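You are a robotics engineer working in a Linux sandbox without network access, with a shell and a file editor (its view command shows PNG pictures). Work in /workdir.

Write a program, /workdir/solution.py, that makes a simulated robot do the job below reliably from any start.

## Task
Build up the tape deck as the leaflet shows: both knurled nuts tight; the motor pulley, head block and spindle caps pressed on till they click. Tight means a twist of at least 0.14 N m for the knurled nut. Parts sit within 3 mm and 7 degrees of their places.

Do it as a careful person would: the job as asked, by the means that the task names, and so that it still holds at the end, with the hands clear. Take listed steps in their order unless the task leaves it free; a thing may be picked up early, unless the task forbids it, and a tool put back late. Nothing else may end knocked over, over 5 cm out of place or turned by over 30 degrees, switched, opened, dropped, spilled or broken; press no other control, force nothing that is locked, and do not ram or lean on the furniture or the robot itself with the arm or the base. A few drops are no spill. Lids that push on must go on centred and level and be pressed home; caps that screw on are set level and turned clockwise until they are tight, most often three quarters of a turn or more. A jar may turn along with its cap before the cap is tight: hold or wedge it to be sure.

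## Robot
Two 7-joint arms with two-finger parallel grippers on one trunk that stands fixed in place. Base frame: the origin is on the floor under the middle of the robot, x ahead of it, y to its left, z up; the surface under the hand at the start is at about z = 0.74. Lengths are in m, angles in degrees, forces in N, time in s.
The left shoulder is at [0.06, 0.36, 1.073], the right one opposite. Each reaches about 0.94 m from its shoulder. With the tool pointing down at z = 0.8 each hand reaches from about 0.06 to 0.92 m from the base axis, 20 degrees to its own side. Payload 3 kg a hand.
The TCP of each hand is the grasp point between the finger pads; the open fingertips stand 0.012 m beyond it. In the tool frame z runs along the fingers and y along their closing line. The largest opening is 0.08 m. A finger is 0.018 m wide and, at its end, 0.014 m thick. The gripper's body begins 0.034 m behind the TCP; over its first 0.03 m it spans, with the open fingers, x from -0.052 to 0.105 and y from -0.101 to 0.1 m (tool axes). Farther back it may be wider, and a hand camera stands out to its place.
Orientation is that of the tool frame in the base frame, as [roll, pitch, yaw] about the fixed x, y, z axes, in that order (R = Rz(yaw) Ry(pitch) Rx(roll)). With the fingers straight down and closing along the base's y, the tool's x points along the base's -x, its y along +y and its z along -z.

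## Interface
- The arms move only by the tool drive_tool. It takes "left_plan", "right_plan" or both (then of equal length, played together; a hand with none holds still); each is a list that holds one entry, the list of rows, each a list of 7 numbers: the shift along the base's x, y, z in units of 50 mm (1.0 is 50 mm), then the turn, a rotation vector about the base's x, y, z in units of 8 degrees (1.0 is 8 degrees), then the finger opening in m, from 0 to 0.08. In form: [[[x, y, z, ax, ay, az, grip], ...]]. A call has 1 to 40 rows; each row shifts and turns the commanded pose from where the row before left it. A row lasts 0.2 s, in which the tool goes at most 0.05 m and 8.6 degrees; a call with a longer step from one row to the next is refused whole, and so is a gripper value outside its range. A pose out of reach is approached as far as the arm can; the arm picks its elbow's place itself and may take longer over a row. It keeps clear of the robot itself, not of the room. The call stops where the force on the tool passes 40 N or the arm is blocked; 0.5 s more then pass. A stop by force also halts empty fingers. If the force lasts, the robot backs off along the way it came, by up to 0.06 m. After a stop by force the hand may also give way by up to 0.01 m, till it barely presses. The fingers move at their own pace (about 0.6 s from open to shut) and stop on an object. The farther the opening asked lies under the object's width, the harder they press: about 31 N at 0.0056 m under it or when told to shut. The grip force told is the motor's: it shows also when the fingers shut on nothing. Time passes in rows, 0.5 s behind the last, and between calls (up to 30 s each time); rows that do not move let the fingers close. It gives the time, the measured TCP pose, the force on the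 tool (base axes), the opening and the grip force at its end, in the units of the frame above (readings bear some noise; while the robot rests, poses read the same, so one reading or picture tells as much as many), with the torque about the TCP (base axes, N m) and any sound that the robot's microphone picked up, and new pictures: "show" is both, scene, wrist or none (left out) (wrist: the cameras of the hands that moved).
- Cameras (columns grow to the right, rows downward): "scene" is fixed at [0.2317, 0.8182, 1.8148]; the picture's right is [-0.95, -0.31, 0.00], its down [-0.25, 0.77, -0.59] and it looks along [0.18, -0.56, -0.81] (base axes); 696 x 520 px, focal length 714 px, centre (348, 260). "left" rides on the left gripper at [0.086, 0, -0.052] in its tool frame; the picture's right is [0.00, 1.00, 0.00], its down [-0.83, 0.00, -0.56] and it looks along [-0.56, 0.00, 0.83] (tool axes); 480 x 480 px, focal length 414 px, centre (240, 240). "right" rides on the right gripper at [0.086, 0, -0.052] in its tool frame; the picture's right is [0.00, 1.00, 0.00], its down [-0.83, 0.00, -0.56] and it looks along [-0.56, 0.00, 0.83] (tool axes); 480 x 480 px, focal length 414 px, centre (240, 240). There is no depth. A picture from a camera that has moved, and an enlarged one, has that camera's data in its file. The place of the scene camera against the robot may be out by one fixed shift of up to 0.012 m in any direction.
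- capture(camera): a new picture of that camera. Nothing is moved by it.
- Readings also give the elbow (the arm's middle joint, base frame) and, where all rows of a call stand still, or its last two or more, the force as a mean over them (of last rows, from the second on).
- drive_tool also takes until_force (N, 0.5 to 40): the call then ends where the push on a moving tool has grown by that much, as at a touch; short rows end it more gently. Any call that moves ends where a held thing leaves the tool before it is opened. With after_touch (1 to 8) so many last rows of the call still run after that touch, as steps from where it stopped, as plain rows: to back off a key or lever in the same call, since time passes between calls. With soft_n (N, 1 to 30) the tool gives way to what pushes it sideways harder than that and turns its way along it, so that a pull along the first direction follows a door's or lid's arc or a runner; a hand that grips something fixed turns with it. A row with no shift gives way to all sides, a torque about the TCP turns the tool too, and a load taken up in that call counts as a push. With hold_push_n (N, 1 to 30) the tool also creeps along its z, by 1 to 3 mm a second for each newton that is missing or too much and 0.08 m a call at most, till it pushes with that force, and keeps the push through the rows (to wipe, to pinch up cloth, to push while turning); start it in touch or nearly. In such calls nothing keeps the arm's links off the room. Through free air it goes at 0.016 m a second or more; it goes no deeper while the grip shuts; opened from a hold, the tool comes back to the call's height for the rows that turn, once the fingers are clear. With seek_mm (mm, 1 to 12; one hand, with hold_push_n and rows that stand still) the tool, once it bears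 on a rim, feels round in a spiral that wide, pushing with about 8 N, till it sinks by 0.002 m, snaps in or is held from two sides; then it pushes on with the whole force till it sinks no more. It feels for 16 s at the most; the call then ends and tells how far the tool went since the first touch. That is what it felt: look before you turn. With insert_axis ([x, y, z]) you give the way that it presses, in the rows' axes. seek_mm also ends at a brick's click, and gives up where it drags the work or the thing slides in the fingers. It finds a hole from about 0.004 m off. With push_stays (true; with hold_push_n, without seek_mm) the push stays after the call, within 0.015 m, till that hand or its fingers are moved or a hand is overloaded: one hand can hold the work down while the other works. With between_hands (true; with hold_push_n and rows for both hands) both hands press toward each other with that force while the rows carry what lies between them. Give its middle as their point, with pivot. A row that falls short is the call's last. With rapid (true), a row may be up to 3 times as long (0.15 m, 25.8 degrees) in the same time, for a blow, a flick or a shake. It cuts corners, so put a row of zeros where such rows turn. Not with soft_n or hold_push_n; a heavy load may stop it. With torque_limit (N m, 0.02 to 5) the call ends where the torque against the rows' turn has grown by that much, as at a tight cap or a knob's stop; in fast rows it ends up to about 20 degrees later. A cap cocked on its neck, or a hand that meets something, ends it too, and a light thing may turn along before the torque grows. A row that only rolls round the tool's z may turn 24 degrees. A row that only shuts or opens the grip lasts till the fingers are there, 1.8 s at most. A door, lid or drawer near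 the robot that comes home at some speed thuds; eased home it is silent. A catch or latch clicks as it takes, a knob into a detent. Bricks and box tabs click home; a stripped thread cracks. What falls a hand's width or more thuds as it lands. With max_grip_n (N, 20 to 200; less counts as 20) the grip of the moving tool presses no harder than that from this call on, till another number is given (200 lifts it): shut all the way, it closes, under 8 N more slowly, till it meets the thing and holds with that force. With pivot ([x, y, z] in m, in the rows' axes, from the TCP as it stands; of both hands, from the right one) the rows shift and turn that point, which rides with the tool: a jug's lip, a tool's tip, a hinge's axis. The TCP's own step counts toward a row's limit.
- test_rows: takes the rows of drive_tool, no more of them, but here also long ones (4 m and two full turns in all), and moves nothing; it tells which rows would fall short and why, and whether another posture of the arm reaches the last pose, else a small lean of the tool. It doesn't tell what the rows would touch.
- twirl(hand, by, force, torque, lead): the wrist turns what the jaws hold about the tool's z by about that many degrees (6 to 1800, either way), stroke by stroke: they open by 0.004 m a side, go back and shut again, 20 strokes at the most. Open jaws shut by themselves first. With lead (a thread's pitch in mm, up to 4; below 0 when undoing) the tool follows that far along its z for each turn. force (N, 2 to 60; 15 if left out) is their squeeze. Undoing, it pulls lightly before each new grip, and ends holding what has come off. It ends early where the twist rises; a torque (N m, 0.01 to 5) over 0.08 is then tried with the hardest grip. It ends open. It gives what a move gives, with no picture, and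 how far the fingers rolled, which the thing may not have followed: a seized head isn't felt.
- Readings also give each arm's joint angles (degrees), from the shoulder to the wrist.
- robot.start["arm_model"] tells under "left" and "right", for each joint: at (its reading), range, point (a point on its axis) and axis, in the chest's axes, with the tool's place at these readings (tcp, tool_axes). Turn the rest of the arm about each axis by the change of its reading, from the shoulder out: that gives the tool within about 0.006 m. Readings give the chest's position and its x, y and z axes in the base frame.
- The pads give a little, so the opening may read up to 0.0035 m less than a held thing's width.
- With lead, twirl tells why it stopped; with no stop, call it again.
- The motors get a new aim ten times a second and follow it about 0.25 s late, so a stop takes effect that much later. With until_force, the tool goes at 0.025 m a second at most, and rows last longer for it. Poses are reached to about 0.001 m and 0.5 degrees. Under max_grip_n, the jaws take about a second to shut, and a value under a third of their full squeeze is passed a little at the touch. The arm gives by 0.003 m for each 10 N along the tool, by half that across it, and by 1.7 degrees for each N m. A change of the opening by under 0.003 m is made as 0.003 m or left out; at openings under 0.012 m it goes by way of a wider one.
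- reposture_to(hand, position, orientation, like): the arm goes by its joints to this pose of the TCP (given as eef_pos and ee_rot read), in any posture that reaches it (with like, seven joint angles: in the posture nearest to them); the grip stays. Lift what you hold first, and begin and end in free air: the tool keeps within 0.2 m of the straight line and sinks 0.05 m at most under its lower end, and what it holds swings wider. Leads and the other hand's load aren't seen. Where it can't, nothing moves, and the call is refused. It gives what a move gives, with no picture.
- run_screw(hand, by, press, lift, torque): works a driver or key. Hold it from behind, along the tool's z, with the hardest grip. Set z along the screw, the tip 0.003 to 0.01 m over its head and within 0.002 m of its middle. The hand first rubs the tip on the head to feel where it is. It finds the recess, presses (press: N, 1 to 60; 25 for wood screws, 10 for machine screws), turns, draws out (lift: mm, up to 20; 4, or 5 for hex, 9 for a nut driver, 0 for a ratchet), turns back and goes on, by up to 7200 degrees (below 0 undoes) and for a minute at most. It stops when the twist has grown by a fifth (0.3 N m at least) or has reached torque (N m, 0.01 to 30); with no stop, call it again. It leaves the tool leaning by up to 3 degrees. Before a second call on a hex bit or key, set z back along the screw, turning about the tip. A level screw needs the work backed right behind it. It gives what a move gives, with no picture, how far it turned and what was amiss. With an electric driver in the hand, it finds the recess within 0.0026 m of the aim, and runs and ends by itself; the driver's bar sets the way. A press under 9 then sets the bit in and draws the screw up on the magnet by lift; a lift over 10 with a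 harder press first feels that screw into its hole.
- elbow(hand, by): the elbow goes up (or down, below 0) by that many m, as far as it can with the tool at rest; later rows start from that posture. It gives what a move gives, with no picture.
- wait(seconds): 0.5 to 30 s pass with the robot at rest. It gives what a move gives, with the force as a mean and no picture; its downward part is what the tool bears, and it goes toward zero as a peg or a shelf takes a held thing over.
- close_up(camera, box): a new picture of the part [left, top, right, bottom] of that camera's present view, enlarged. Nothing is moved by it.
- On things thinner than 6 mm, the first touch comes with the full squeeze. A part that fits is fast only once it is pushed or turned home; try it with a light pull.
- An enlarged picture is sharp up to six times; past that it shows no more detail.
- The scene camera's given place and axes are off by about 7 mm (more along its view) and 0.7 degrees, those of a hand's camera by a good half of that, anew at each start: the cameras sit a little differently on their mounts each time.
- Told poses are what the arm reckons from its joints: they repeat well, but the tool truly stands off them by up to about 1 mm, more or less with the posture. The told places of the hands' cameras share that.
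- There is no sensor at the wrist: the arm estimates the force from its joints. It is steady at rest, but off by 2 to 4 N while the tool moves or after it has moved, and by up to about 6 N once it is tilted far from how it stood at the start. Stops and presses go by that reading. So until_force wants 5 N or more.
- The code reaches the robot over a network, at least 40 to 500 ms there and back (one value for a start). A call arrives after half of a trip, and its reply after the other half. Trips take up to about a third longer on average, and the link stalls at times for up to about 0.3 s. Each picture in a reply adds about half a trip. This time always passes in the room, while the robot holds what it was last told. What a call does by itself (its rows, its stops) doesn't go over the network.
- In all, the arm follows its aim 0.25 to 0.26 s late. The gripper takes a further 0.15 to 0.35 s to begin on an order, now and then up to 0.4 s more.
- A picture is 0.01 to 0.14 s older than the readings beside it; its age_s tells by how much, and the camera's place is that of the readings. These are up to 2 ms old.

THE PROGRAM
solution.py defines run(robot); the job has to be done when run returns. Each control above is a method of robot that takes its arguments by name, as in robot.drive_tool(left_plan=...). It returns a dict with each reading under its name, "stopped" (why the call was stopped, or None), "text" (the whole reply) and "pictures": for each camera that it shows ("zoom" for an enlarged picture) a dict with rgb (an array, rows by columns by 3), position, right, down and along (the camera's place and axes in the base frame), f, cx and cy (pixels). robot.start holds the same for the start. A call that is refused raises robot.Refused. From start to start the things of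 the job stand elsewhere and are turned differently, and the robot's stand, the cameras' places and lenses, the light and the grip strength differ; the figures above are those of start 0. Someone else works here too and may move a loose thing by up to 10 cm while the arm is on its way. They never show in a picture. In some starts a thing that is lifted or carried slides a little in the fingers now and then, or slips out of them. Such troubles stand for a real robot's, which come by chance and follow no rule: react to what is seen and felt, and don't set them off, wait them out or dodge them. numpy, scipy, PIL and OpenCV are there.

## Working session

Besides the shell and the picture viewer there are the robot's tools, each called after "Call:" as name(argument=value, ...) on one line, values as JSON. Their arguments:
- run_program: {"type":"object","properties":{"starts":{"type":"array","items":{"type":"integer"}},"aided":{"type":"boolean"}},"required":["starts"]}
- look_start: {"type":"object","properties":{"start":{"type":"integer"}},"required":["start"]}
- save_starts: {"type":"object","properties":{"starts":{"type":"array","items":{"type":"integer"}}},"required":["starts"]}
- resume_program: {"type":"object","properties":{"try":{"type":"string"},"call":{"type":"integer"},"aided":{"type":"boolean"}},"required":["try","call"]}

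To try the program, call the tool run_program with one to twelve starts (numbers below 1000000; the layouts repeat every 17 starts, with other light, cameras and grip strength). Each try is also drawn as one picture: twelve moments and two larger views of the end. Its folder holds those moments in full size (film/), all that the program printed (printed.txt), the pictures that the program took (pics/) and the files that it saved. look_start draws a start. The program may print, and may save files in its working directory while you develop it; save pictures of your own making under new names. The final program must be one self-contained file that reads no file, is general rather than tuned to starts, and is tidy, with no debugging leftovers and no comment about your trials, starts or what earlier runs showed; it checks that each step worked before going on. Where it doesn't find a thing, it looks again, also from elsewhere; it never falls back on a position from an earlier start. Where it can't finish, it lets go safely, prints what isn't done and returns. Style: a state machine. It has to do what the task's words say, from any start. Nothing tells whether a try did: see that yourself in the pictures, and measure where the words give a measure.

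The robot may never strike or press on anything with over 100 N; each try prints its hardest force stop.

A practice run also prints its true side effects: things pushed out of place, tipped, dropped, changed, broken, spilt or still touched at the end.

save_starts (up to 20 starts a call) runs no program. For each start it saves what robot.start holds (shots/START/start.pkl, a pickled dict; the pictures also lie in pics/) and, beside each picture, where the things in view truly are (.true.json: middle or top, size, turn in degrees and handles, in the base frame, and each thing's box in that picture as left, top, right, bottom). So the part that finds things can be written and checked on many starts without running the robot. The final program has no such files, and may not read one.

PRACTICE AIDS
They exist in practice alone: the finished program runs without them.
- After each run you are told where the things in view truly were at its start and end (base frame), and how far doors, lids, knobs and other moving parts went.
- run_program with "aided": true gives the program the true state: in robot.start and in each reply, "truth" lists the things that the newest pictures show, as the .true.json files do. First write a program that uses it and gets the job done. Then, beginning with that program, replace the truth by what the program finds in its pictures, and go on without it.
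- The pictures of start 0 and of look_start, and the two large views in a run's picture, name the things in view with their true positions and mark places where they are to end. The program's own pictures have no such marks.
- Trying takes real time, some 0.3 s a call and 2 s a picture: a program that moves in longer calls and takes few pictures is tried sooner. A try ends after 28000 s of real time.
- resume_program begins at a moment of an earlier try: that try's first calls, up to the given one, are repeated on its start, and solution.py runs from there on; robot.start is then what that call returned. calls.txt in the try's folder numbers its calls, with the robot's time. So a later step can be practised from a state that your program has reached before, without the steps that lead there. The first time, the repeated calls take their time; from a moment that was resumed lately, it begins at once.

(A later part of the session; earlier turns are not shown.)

```bash
cd /workdir && wc -l src/*.py && cat src/a_geom.py src/b_shape.py src/c_models.py
```

```text
   99 src/a_geom.py
  194 src/b_shape.py
  239 src/c_models.py
  216 src/d_fit.py
  274 src/e_search.py
   79 src/f_space.py
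  297 src/g_arm.py
  158 src/h_bench.py
  231 src/i_plan.py
 1787 total
"""Builds up the tape deck with a two-armed robot.

The hand cameras fit models of the deck and its parts to picture edges. A state machine takes
the parts in the leaflet's order: find, stand upright if need be, pick, fit on, fasten, check.
"""
from copy import copy
from dataclasses import dataclass, field, replace
from enum import Enum, auto
from functools import cache, cached_property, lru_cache, partial
from itertools import islice, product

import cv2
import numpy as np
from scipy.spatial import Delaunay
from scipy.spatial.transform import Rotation

MM = 1e-3
DEG = np.pi / 180
X, Y, Z = np.eye(3)
HANDS = ("left", "right")


# ---------------------------------------------------------------- geometry

def unit(v):
    v = np.asarray(v, float)
    return v / np.maximum(np.linalg.norm(v, axis=-1, keepdims=True), 1e-12)


def turn(vector):
    """Rotation matrix of a rotation vector."""
    return cv2.Rodrigues(np.asarray(vector, float))[0]


def turn_vector(matrix):
    return Rotation.from_matrix(matrix).as_rotvec()


def turn_between(a, b):
    """The shortest rotation that takes direction a to direction b."""
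    axis = np.cross(a, b)
    size = np.linalg.norm(axis)
    if size < 1e-9:
        axis = unit(np.cross(a, X if abs(a[0]) < 0.9 else Y))
        return np.eye(3) if a @ b > 0 else turn(axis * np.pi)
    return turn(axis / size * np.arctan2(size, a @ b))


def angle_between(a, b):
    return float(np.arccos(np.clip(unit(a) @ unit(b), -1, 1)))


def wrap(angle):
    return (angle + np.pi) % (2 * np.pi) - np.pi


def frame(rotation=None, place=(0, 0, 0)):
    pose = np.eye(4)
    if rotation is not None:
        pose[:3, :3] = rotation
    pose[:3, 3] = place
    return pose


def invert(pose):
    return frame(pose[:3, :3].T, -pose[:3, :3].T @ pose[:3, 3])


def apply(pose, points):
    return np.asarray(points, float) @ pose[:3, :3].T + pose[:3, 3]


def shifted(pose, by):
    return frame(pose[:3, :3], pose[:3, 3] + by)


def nudged(pose, twist):
    """The pose shifted by twist[:3] and turned about its own origin by twist[3:]."""
    return frame(turn(twist[3:]) @ pose[:3, :3], pose[:3, 3] + twist[:3])


def twist_between(start, end):
    return np.r_[end[:3, 3] - start[:3, 3], turn_vector(end[:3, :3] @ start[:3, :3].T)]


def tilt_of(pose):
    return angle_between(pose[:3, 2], Z)


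def yaw_of(pose):
    return float(np.arctan2(pose[1, 0], pose[0, 0]))


def spread(low, high, step):
    """Middles of equal pieces, none longer than step, between low and high."""
    count = max(1, int(np.ceil(abs(high - low) / step - 1e-9)))
    return low + (high - low) * (np.arange(count) + 0.5) / count


# ---------------------------------------------------------------- shapes

class Shape:
    """A rigid thing as its edges, its coloured skin and the solids that hide what lies behind.

    Shapes are put together from sizes in mm and answer in m.
    """

    def __init__(self, step):
        self.step = step
        self.edges = np.zeros((0, 14))   # point, tangent, two face normals, rounding, length
        self.walls = np.zeros((0, 7))    # axis point, radius, normal (outward, upward), length
        self.skin = np.zeros((0, 6))     # point, normal
        self.colours = np.zeros(0, "U8")
        self.tubes = np.zeros((0, 6))    # x, y, outer radius, inner radius, bottom, top
        self.boxes = np.zeros((0, 6))    # low corner, high corner

    def _add_edges(self, points, tangent, first, second, length, rounding=0.0):
        rows = np.zeros((len(points), 14))
        rows[:, 0:3], rows[:, 3:6] = np.asarray(points) * MM, tangent
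        rows[:, 6:9], rows[:, 9:12] = first, second
        rows[:, 12], rows[:, 13] = rounding * MM, length * MM
        self.edges = np.vstack([self.edges, rows])

    def _add_skin(self, points, normals, colour):
        rows = np.zeros((len(points), 6))
        rows[:, :3], rows[:, 3:] = np.asarray(points) * MM, normals
        self.skin = np.vstack([self.skin, rows])
        self.colours = np.r_[self.colours, [colour] * len(rows)]

    def _around(self, radius, step, least):
        angles = spread(0, 2 * np.pi, min(step / max(radius, 1e-6), 2 * np.pi / least))
        return np.c_[np.cos(angles), np.sin(angles), np.zeros(len(angles))]

    def ring(self, middle, radius, first=(0, 1), second=(0, 1), weight=1.0):
        """A level circular edge; the two face normals are given as (outward, upward)."""
        out = self._around(radius, self.step, 14)
        self._add_edges(np.array(middle) + radius * out, np.cross(Z, out),
                        first[0] * out + first[1] * Z, second[0] * out + second[1] * Z,
                        weight * 2 * np.pi * radius / len(out))
        return self

    def line(self, start, end, first, second, rounding=0.0):
        """A straight edge between two faces; a rounded one is given by its core line."""
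        start, end = np.array(start, float), np.array(end, float)
        length = np.linalg.norm(end - start)
        along = spread(0, 1, self.step / length)[:, None]
        self._add_edges(start + along * (end - start), unit(end - start), first, second,
                        length / len(along), rounding)
        return self

    def loop(self, corners, normal):
        """A closed figure drawn on a face."""
        for start, end in zip(corners, corners[1:] + corners[:1]):
            self.line(start, end, normal, normal)
        return self

    def patch(self, low, high, normal, colour):
        """A flat coloured rectangle."""
        axes = [spread(a, b, 2 * self.step) for a, b in zip(low, high)]
        self._add_skin(np.stack(np.meshgrid(*axes), -1).reshape(-1, 3), normal, colour)
        return self

    def lathe(self, profile, at=(0, 0, 0), bore=0.0):
        """A round body. Its profile, (radius, height, colour onward), runs out, up and back in."""
        at = np.array(at, float)
        corners = np.array([corner[:2] for corner in profile], float)
        sides = np.diff(corners, axis=0)
        lengths = np.linalg.norm(sides, axis=1)
        normals = np.c_[sides[:, 1], -sides[:, 0]] / lengths[:, None]
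        for i, (radius, height) in enumerate(corners):
            before, after = max(i - 1, 0), min(i, len(sides) - 1)
            if radius > 0:
                crowded = min(lengths[before], lengths[after]) < 1.2
                self.ring(at + height * Z, radius, normals[before], normals[after],
                          0.6 if crowded else 1.0)
        for i, (side, length, normal) in enumerate(zip(sides, lengths, normals)):
            if normal[0] > 0.3:
                spots = corners[i] + spread(0, 1, 0.7 * self.step / length)[:, None] * side
                rows = [(*(at + h * Z) * MM, r * MM, *normal, length / len(spots) * MM)
                        for r, h in spots]
                self.walls = np.vstack([self.walls, rows])
                tube = (at[0], at[1], corners[i:i + 2, 0].min() - 0.15, bore,
                        at[2] + corners[i, 1] + 0.02, at[2] + corners[i + 1, 1] - 0.02)
                self.tubes = np.vstack([self.tubes, np.array(tube) * MM])
            if len(profile[i]) > 2 and length > 1.2:
                for radius, height in corners[i] + spread(0, 1, 2 * self.step / length)[:, None] * side:
                    out = self._around(radius, 2 * self.step, 6)
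                    self._add_skin(at + radius * out + height * Z,
                                   normal[0] * out + normal[1] * Z, profile[i][2])
        return self

    def prism(self, corners, bottom, top, upright_edges=True):
        """The edges of an upright prism over anticlockwise corners."""
        corners = np.c_[np.array(corners, float), np.zeros(len(corners))]
        ends = np.roll(corners, -1, axis=0)
        normals = unit(np.cross(ends - corners, Z))
        for i, (start, end) in enumerate(zip(corners, ends)):
            self.line(start + top * Z, end + top * Z, normals[i], Z)
            if bottom < top:
                self.line(start + bottom * Z, end + bottom * Z, normals[i], -Z)
                if upright_edges:
                    self.line(start + bottom * Z, start + top * Z, normals[i - 1], normals[i])
        return self

    def block(self, low, high, rounding=0.0, colour=None):
        """A box with sharp or rounded edges."""
        low, high = np.array(low, float), np.array(high, float)
        core, axes = np.array([low + rounding, high - rounding]), np.eye(3)
        for a, b, c in ((0, 1, 2), (1, 2, 0), (2, 0, 1)):
            for i, j in ((0, 0), (0, 1), (1, 0), (1, 1)):
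                start = core[i, b] * axes[b] + core[j, c] * axes[c]
                self.line(start + core[0, a] * axes[a], start + core[1, a] * axes[a],
                          (2 * i - 1) * axes[b], (2 * j - 1) * axes[c], rounding)
            for side, face in ((-1, low), (1, high)) if colour else ():
                corners = core.copy()
                corners[:, a] = face[a]
                self.patch(corners[0], corners[1], side * axes[a], colour)
        return self.solid(low + 0.3 * rounding, high - 0.3 * rounding)

    def solid(self, low, high):
        """A box that only hides things."""
        self.boxes = np.vstack([self.boxes, np.r_[np.array(low) + 0.1, np.array(high) - 0.1] * MM])
        return self

    def joined(self, other, offset):
        """This shape with another one set on it."""
        shape, (x, y, z) = Shape(self.step), offset
        shape.edges = np.vstack([self.edges, other.edges + np.r_[offset, np.zeros(11)]])
        shape.walls = np.vstack([self.walls, other.walls + np.r_[offset, np.zeros(4)]])
        shape.tubes = np.vstack([self.tubes, other.tubes + (x, y, 0, 0, z, z)])
        shape.boxes = np.vstack([self.boxes, other.boxes + np.r_[offset, offset]])
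        return shape

    @cached_property
    def hulls(self):
        """The corners of each solid."""
        around = self._around(1, 1, 20)
        return [np.array(list(product(*box.reshape(2, 3).T))) for box in self.boxes] + [
            np.vstack([(x, y, z) + radius * around for z in (bottom, top)])
            for x, y, radius, _, bottom, top in self.tubes]

    def hides(self, points, eye):
        """Which of the points lie behind this shape, seen from the eye."""
        rays = eye - points
        rays = np.where(np.abs(rays) < 1e-9, 1e-9, rays)
        hidden = np.zeros(len(points), bool)
        if len(self.tubes):
            x, y, outer, inner, bottom, top = self.tubes.T
            ends = (bottom - points[:, 2:]) / rays[:, 2:], (top - points[:, 2:]) / rays[:, 2:]
            near, far = np.maximum(np.minimum(*ends), 0), np.minimum(np.maximum(*ends), 1)
            dx, dy, rx, ry = points[:, :1] - x, points[:, 1:2] - y, rays[:, :1], rays[:, 1:2]
            closest = np.minimum(np.maximum(-(dx * rx + dy * ry) / (rx * rx + ry * ry), near), far)
            at_closest, at_near, at_far = (np.hypot(dx + t * rx, dy + t * ry)
                                           for t in (closest, near, far))
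            hidden |= ((near < far) & (at_closest < outer)
                       & (np.maximum(at_near, at_far) > inner)).any(1)
        if len(self.boxes):
            ends = [(corner - points[:, None]) / rays[:, None]
                    for corner in (self.boxes[:, :3], self.boxes[:, 3:])]
            near, far = np.minimum(*ends).max(2), np.maximum(*ends).min(2)
            hidden |= (np.maximum(near, 0) < np.minimum(far, 1)).any(1)
        return hidden

    def outline(self, eye):
        """Points, tangents and lengths of the edges and silhouettes that the eye sees."""
        edges = self.edges
        sight = unit(eye - edges[:, :3])
        first, second = ((sight * edges[:, k:k + 3]).sum(1) > 0.03 for k in (6, 9))
        shown = np.where(edges[:, 12] > 0, first != second, first | second)
        edges, sight = edges[shown], sight[shown]
        outward = unit(np.cross(edges[:, 3:6], sight))
        outward *= np.sign((outward * (edges[:, 6:9] + edges[:, 9:12])).sum(1))[:, None]
        rows = [np.c_[edges[:, :3] + edges[:, 12:13] * outward, edges[:, 3:6], edges[:, 13]]]
        offset = eye - self.walls[:, :3]
        radius, out, up, length = self.walls[:, 3:].T
        cosine = (radius - up * offset[:, 2] / out) / np.maximum(np.hypot(*offset[:, :2].T), 1e-9)
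        for side in (-1, 1):
            angle = np.arctan2(offset[:, 1], offset[:, 0]) + side * np.arccos(np.clip(cosine, -1, 1))
            radial = np.c_[np.cos(angle), np.sin(angle), np.zeros(len(angle))]
            rows.append(np.c_[self.walls[:, :3] + radius[:, None] * radial,
                              out[:, None] * Z - up[:, None] * radial, length][np.abs(cosine) < 1])
        rows = np.vstack(rows)
        rows = rows[~self.hides(rows[:, :3], eye)]
        return rows[:, :3], rows[:, 3:6], rows[:, 6]

    def surface(self, eye):
        """Points and colours of the skin that faces the eye."""
        facing = (unit(eye - self.skin[:, :3]) * self.skin[:, 3:]).sum(1) > 0.25
        points, colours = self.skin[facing, :3], self.colours[facing]
        shown = ~self.hides(points, eye)
        return points[shown], colours[shown]


# ---------------------------------------------------------------- the things, measured in mm

TABLE = 0.74

# The camera on its nominal mount, in the tool frame.
CAMERA = frame(np.c_[Y, unit((-0.8269, 0, -0.5623)), unit((-0.5623, 0, 0.8269))], (0.086, 0, -0.052))


def finger_poses(tool, opening):
    """Frames in the middle of both gripping faces; the second finger is the first, mirrored."""
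    return (tool @ frame(None, (0, opening / 2, 0)),
            tool @ frame(np.diag([1.0, -1.0, 1.0]), (0, -opening / 2, 0)))


FINGER_SHADE = Shape(1).solid((-10.5, -2, -7), (10.5, 15.5, 13)).solid((-12, 5, -40), (12, 28, -4))

# The deck's frame lies in the middle of its foot; y points to the reels.
DECK_TOP = 36.0
PINS = {  # x, y, radius and height of the post, height of the pin
    "flywheel": (22, -39, 6, 2, 28), "idler": (22, 7.2, 6, 4, 26), "motor": (22, 33.4, 7, 3, 15),
    "stud 1": (-86, -47, 7, 22, 38), "stud 2": (86, -47, 7, 22, 38),
    "guide 1": (-113, -2, 6, 27, 48), "guide 2": (113, -2, 6, 27, 48),
    "reel 1": (-84, 53, 8, 18, 54), "reel 2": (84, 53, 8, 18, 54),
}


def pin_profile(foot, tip, radius=2.45):
    return [(radius, foot, "steel"), (radius, tip - 0.85), (radius - 0.85, tip), (0, tip)]


def deck_shape():
    shape = Shape(2.0).prism([(-125.6, -84.2), (125.6, -84.2), (125.6, 84.2), (-125.6, 84.2)],
                             DECK_TOP, DECK_TOP)
    shape.edges[:, 13] *= 0.4
    for name, (x, y, radius, post, tip) in PINS.items():
        if name.startswith("stud"):
            angles = np.arange(6) * np.pi / 3 + np.pi / 2
            shape.prism(np.c_[x + radius * np.cos(angles), y + radius * np.sin(angles)],
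                        DECK_TOP, DECK_TOP + post)
            shape.tubes = np.vstack([shape.tubes, np.array(
                [x, y, 0.84 * radius, 0, DECK_TOP + 0.02, DECK_TOP + post - 0.02]) * MM])
            shape.lathe(pin_profile(post, tip), (x, y, DECK_TOP))
        else:
            shape.lathe([(radius, 0, "brass"), (radius, post, "brass")] + pin_profile(post, tip),
                        (x, y, DECK_TOP))
    for x, y in ((119.2, 76.8), (-119.2, 76.8), (119.2, -76.8), (-119.2, -76.8), (5, 50.9), (39, 50.9)):
        shape.ring((x, y, DECK_TOP + 0.2), 2.4)
    return shape.solid((-127, -85, 0), (127, 85, DECK_TOP - 0.2))


DECK = deck_shape()


def head_block_shape():
    shape = Shape(1.2).block((-18, -9, 0), (18, 9, 21.3), 1.5, "black")
    shape.line((-17, 9, 10.4), (17, 9, 10.4), Y, Y)
    for side in (-1, 1):
        shape.line((18 * side, -8, 10.4), (18 * side, 8, 10.4), side * X, side * X)
        shape.block((9 * side - 5.5, -12.9, 4.7), (9 * side + 5.5, -8, 16.8), 0.8, "steel")
        shape.ring((11 * side, 0, 0), 2.6, (0, -1), (0, -1))
    shape.loop([(-15.3, -7.3, 21.3), (15.3, -7.3, 21.3), (15.3, -3.8, 21.3), (-15.3, -3.8, 21.3)], Z)
    shape.colours[(shape.skin[:, 5] > 0.9) & (np.abs(shape.skin[:, 1] + 5.5 * MM) < 2 * MM)] = "yellow"
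    return shape


PLATE_TOP = 5.0
PINCH_PIN, HEAD_PINS = (22, -8), ((-43, 11), (-21, 11))


def plate_shape():
    corners = [(92.2 * sx + 5.8 * np.cos(angle), 16.2 * sy + 5.8 * np.sin(angle))
               for k, (sx, sy) in enumerate(((1, 1), (-1, 1), (-1, -1), (1, -1)))
               for angle in (k + np.linspace(0, 1, 4)) * np.pi / 2]
    shape = Shape(2.0).prism(corners, 0, PLATE_TOP, upright_edges=False)
    shape.solid((-97, -21.7, 0), (97, 21.7, PLATE_TOP))
    shape.patch((-96, -22, PLATE_TOP), (96, 22, PLATE_TOP), Z, "blue")
    for x, y, radius in ((-86, 0, 2.8), (86, 0, 2.8), (22, 8, 5.6)):
        shape.ring((x, y, PLATE_TOP), radius)
    shape.lathe(pin_profile(0, 21), (*PINCH_PIN, PLATE_TOP))
    for pin in HEAD_PINS:
        shape.lathe(pin_profile(0, 9, 1.9), (*pin, PLATE_TOP))
    return shape


@dataclass(eq=False)
class Grip:
    """Where the fingers can take a part: along a line midway between two faces."""
    width: float
    start: np.ndarray
    end: np.ndarray
    across: np.ndarray = None   # the way that the fingers shut; any, about a round part

    @cached_property
    def line(self):
        """Points on the line, one for each mm."""
        along = spread(0, 1, MM / np.linalg.norm(self.end - self.start))[:, None]
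        return self.start + along * (self.end - self.start)


def grip(width, start, end, across=None):
    return Grip(width * MM, np.array(start) * MM, np.array(end) * MM, across)


@dataclass(eq=False)
class Kind:
    """A kind of part. Its frame lies in the middle of its foot as it is to stand on the deck."""
    name: str
    shape: Shape
    height: float
    grips: tuple = ()
    topple: float = 0.0     # the tilt from which it no longer falls back onto its foot
    round: bool = True
    reversible: bool = False

    @property
    def middle(self):
        return self.height / 2 * Z

    @cached_property
    def points(self):
        return self.shape.edges[:, :3]

    @cached_property
    def radius(self):
        return float(np.linalg.norm(self.points[:, :2], axis=1).max())

    def tilt(self, upward):
        """Its tilt when its axis has this upward part."""
        return np.arccos(np.clip(np.abs(upward) if self.reversible else upward, -1, 1))


def turned_part(name, step, topple, waists, profile, reversible=False):
    """A round part. The fingers take it by a waist, (lowest z, highest z, width), or by its ends."""
    shape, height = Shape(step).lathe([(2.7, 0.9), *profile], bore=profile[-1][0]), profile[-1][1]
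    grips = [grip(width, low * Z, high * Z) for low, high, width in waists]
    grips.append(grip(height, (-3.5, 0, height / 2), (3.5, 0, height / 2), Z))
    return Kind(name, shape, height * MM, tuple(grips), topple * DEG, reversible=reversible)


PULLEY = turned_part("motor pulley", 0.8, 35, ((14.5, 23.5, 12), (0.5, 13, 15.8)), [
    (3.3, 0, "brass"), (7.4, 0), (7.9, 0.5, "brass"), (7.9, 13), (6, 14.2, "brass"), (6, 23.4),
    (5.4, 24, "brass"), (0, 24)])
FLYWHEEL = turned_part("flywheel", 1.5, 70, ((16, 45, 9.8), (0, 14, 54.6)), [
    (3.7, 0, "brass"), (27.3, 0, "brass"), (27.3, 14.2, "brass"), (21.7, 14.2, "brass"),
    (11.8, 14.2, "brass"), (4.9, 14.2, "steel"), (4.9, 28.3, "steel"), (4.9, 45), (3.9, 46, "steel"),
    (0, 46)])
IDLER = turned_part("idler wheel", 1.2, 66, ((9.5, 19.5, 13.8), (1, 8, 34.4)), [
    (3.7, 0, "steel"), (11.5, 0, "black"), (16.2, 0), (17.2, 1, "black"), (17.2, 7.8),
    (16.2, 8.8, "black"), (11.5, 8.8, "steel"), (6.9, 8.8, "steel"), (6.9, 19.5), (6.4, 20, "steel"),
    (2.6, 20)])
NUT = turned_part("knurled nut", 0.8, 33, ((5, 14, 18),), [
    (3.2, 0, "steel"), (5.5, 0, "steel"), (5.5, 5, "steel"), (9, 5, "steel"), (9, 14, "steel"), (2.5, 14)])
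PINCH = turned_part("pinch roller", 0.9, 45, ((1, 17, 20.2),), [
    (3.7, 0), (4.6, 0, "black"), (9.4, 0), (10.1, 0.7, "black"), (10.1, 17.3), (9.4, 18, "black"),
    (4.6, 18, "brass"), (2.6, 18)], reversible=True)
GUIDE = turned_part("guide roller", 0.8, 40, ((0, 18, 15.6),), [
    (3.7, 0, "white"), (7.8, 0, "white"), (7.8, 4.5), (6.6, 5.5, "white"), (6.6, 12.5),
    (7.8, 13.5, "white"), (7.8, 18, "white"), (3, 18)], reversible=True)
REEL = turned_part("reel table", 1.5, 70, ((13.5, 25.5, 13.8), (0, 12, 49.2)), [
    (3.7, 0, "white"), (24.6, 0, "white"), (24.6, 12, "white"), (22.6, 12.5, "green"),
    (10.8, 12.5, "white"), (6.9, 12, "white"), (6.9, 25.8, "white"), (2.6, 25.8)])
CAP = turned_part("spindle cap", 0.8, 40, ((0, 13, 15),), [
    (3.5, 0, "red"), (7.5, 0, "red"), (7.5, 9.4, "red"), (7.5, 12.9, "red"), (4.1, 16, "red"), (0, 16)])
HEAD = Kind("head block", head_block_shape(), 21.3 * MM,
            (grip(36, 2 * Z, 20 * Z, X), grip(21.9, (0, -1.95, 5.5), (0, -1.95, 16), Y)), 37 * DEG, False)
PLATE = Kind("head plate", plate_shape(), PLATE_TOP * MM,
             (grip(44, (-45, 0, 2.5), (45, 0, 2.5), Y),), 70 * DEG, False)
SMALL_KINDS = (PULLEY, FLYWHEEL, IDLER, NUT, PINCH, GUIDE, REEL, CAP, HEAD)


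@dataclass(eq=False)
class Seat:
    """A part's place on the deck."""
    kind: Kind
    place: np.ndarray       # of its foot, in the deck's frame
    rise: float             # how far above that it is clear of the pins
    rest: float             # how far above that it rests till it is pressed or screwed on
    clicks: bool = False
    screws: bool = False


def seat(kind, at, height, rise, rest=0.0, **fastening):
    return Seat(kind, np.array([*at[:2], DECK_TOP + height]) * MM, rise * MM, rest * MM, **fastening)


SEATS = (  # in the leaflet's order
    seat(PULLEY, PINS["motor"], 3, 12, 2, clicks=True), seat(FLYWHEEL, PINS["flywheel"], 2, 26),
    seat(IDLER, PINS["idler"], 4, 22), seat(PLATE, (0, -47), 22, 26),
    *(seat(NUT, PINS[name], 27, 11, 5, screws=True) for name in ("stud 1", "stud 2")),
    seat(PINCH, (22, -55), 27, 21), seat(HEAD, (-32, -36), 27, 9, 1, clicks=True),
    *(seat(GUIDE, PINS[name], 27, 21) for name in ("guide 1", "guide 2")),
    *(seat(REEL, PINS[name], 18, 36) for name in ("reel 1", "reel 2")),
    *(seat(CAP, PINS[name], 44, 10, 2, clicks=True) for name in ("reel 1", "reel 2")),
)


def board_shape(pegs, bars=()):
    shape = Shape(3.0).block((-155, -85, 0), (155, 85, BOARD_TOP), colour="wood")
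    shape.step = 1.0
    for peg in pegs:
        shape.lathe([(1.8, 0, "wood"), (1.8, 7, "wood"), (0, 7)], (*peg, BOARD_TOP))
    for x in bars:
        shape.block((x - 5, 0, BOARD_TOP), (x + 5, 70, BOARD_TOP + 12), colour="wood")
    return shape


BOARD_TOP = 10.0
PLAIN_BOARD = board_shape(())
BOARDS = (board_shape([(-45, -45), (10, -45), (65, -45), (120, -45), (135, 35)]),
          board_shape([(-115, -45), (-55, -45), (110, -45)], (-60, 60)))


def leaflet_shape():
    """The leaflet's frame lies in the middle of its foot line; its printed face looks along -x."""
    shape = Shape(4.0)
    for height in range(0, 312, 26):
        shape.solid((0.5, -212, height - 0.2), (90, 212, height + 26))
    for height, half_width in ((0, 210), (7, 203), (93, 203)):
        shape.line((0, -half_width, height), (0, half_width, height), -X, -X)
    for y in (-210, -203, 203, 210):
        shape.line((0, y, 0), (0, y, 200), -X, -X)
    return shape


LEAFLET, LEAFLET_LEAN = leaflet_shape(), frame(turn(32 * DEG * Y))

# Well beside the boards other things may stand; the hands stay above them.
CLUTTER = Shape(1).solid((-350, 235, 0), (450, 600, 90))

# Ranges of log(red / green), log(green / blue) and brightness under the lights that occur.
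COLOURS = {
    "black": ((0.03, 0.32), (0.03, 0.34), (0, 95)), "blue": ((-0.8, 0.05), (-0.6, -0.03), (20, 255)),
    "brass": ((0.12, 0.6), (0.58, 2.0), (20, 255)), "green": ((-0.4, -0.02), (0.2, 0.5), (40, 200)),
    "red": ((0.55, 3.0), (-0.1, 0.7), (15, 255)), "steel": ((-0.06, 0.22), (-0.06, 0.26), (50, 255)),
    "white": ((-0.06, 0.24), (-0.06, 0.32), (110, 255)), "yellow": ((0.0, 0.22), (0.42, 1.5), (90, 255)),
    "wood": ((0.15, 0.45), (0.28, 0.7), (60, 255)),
}
```

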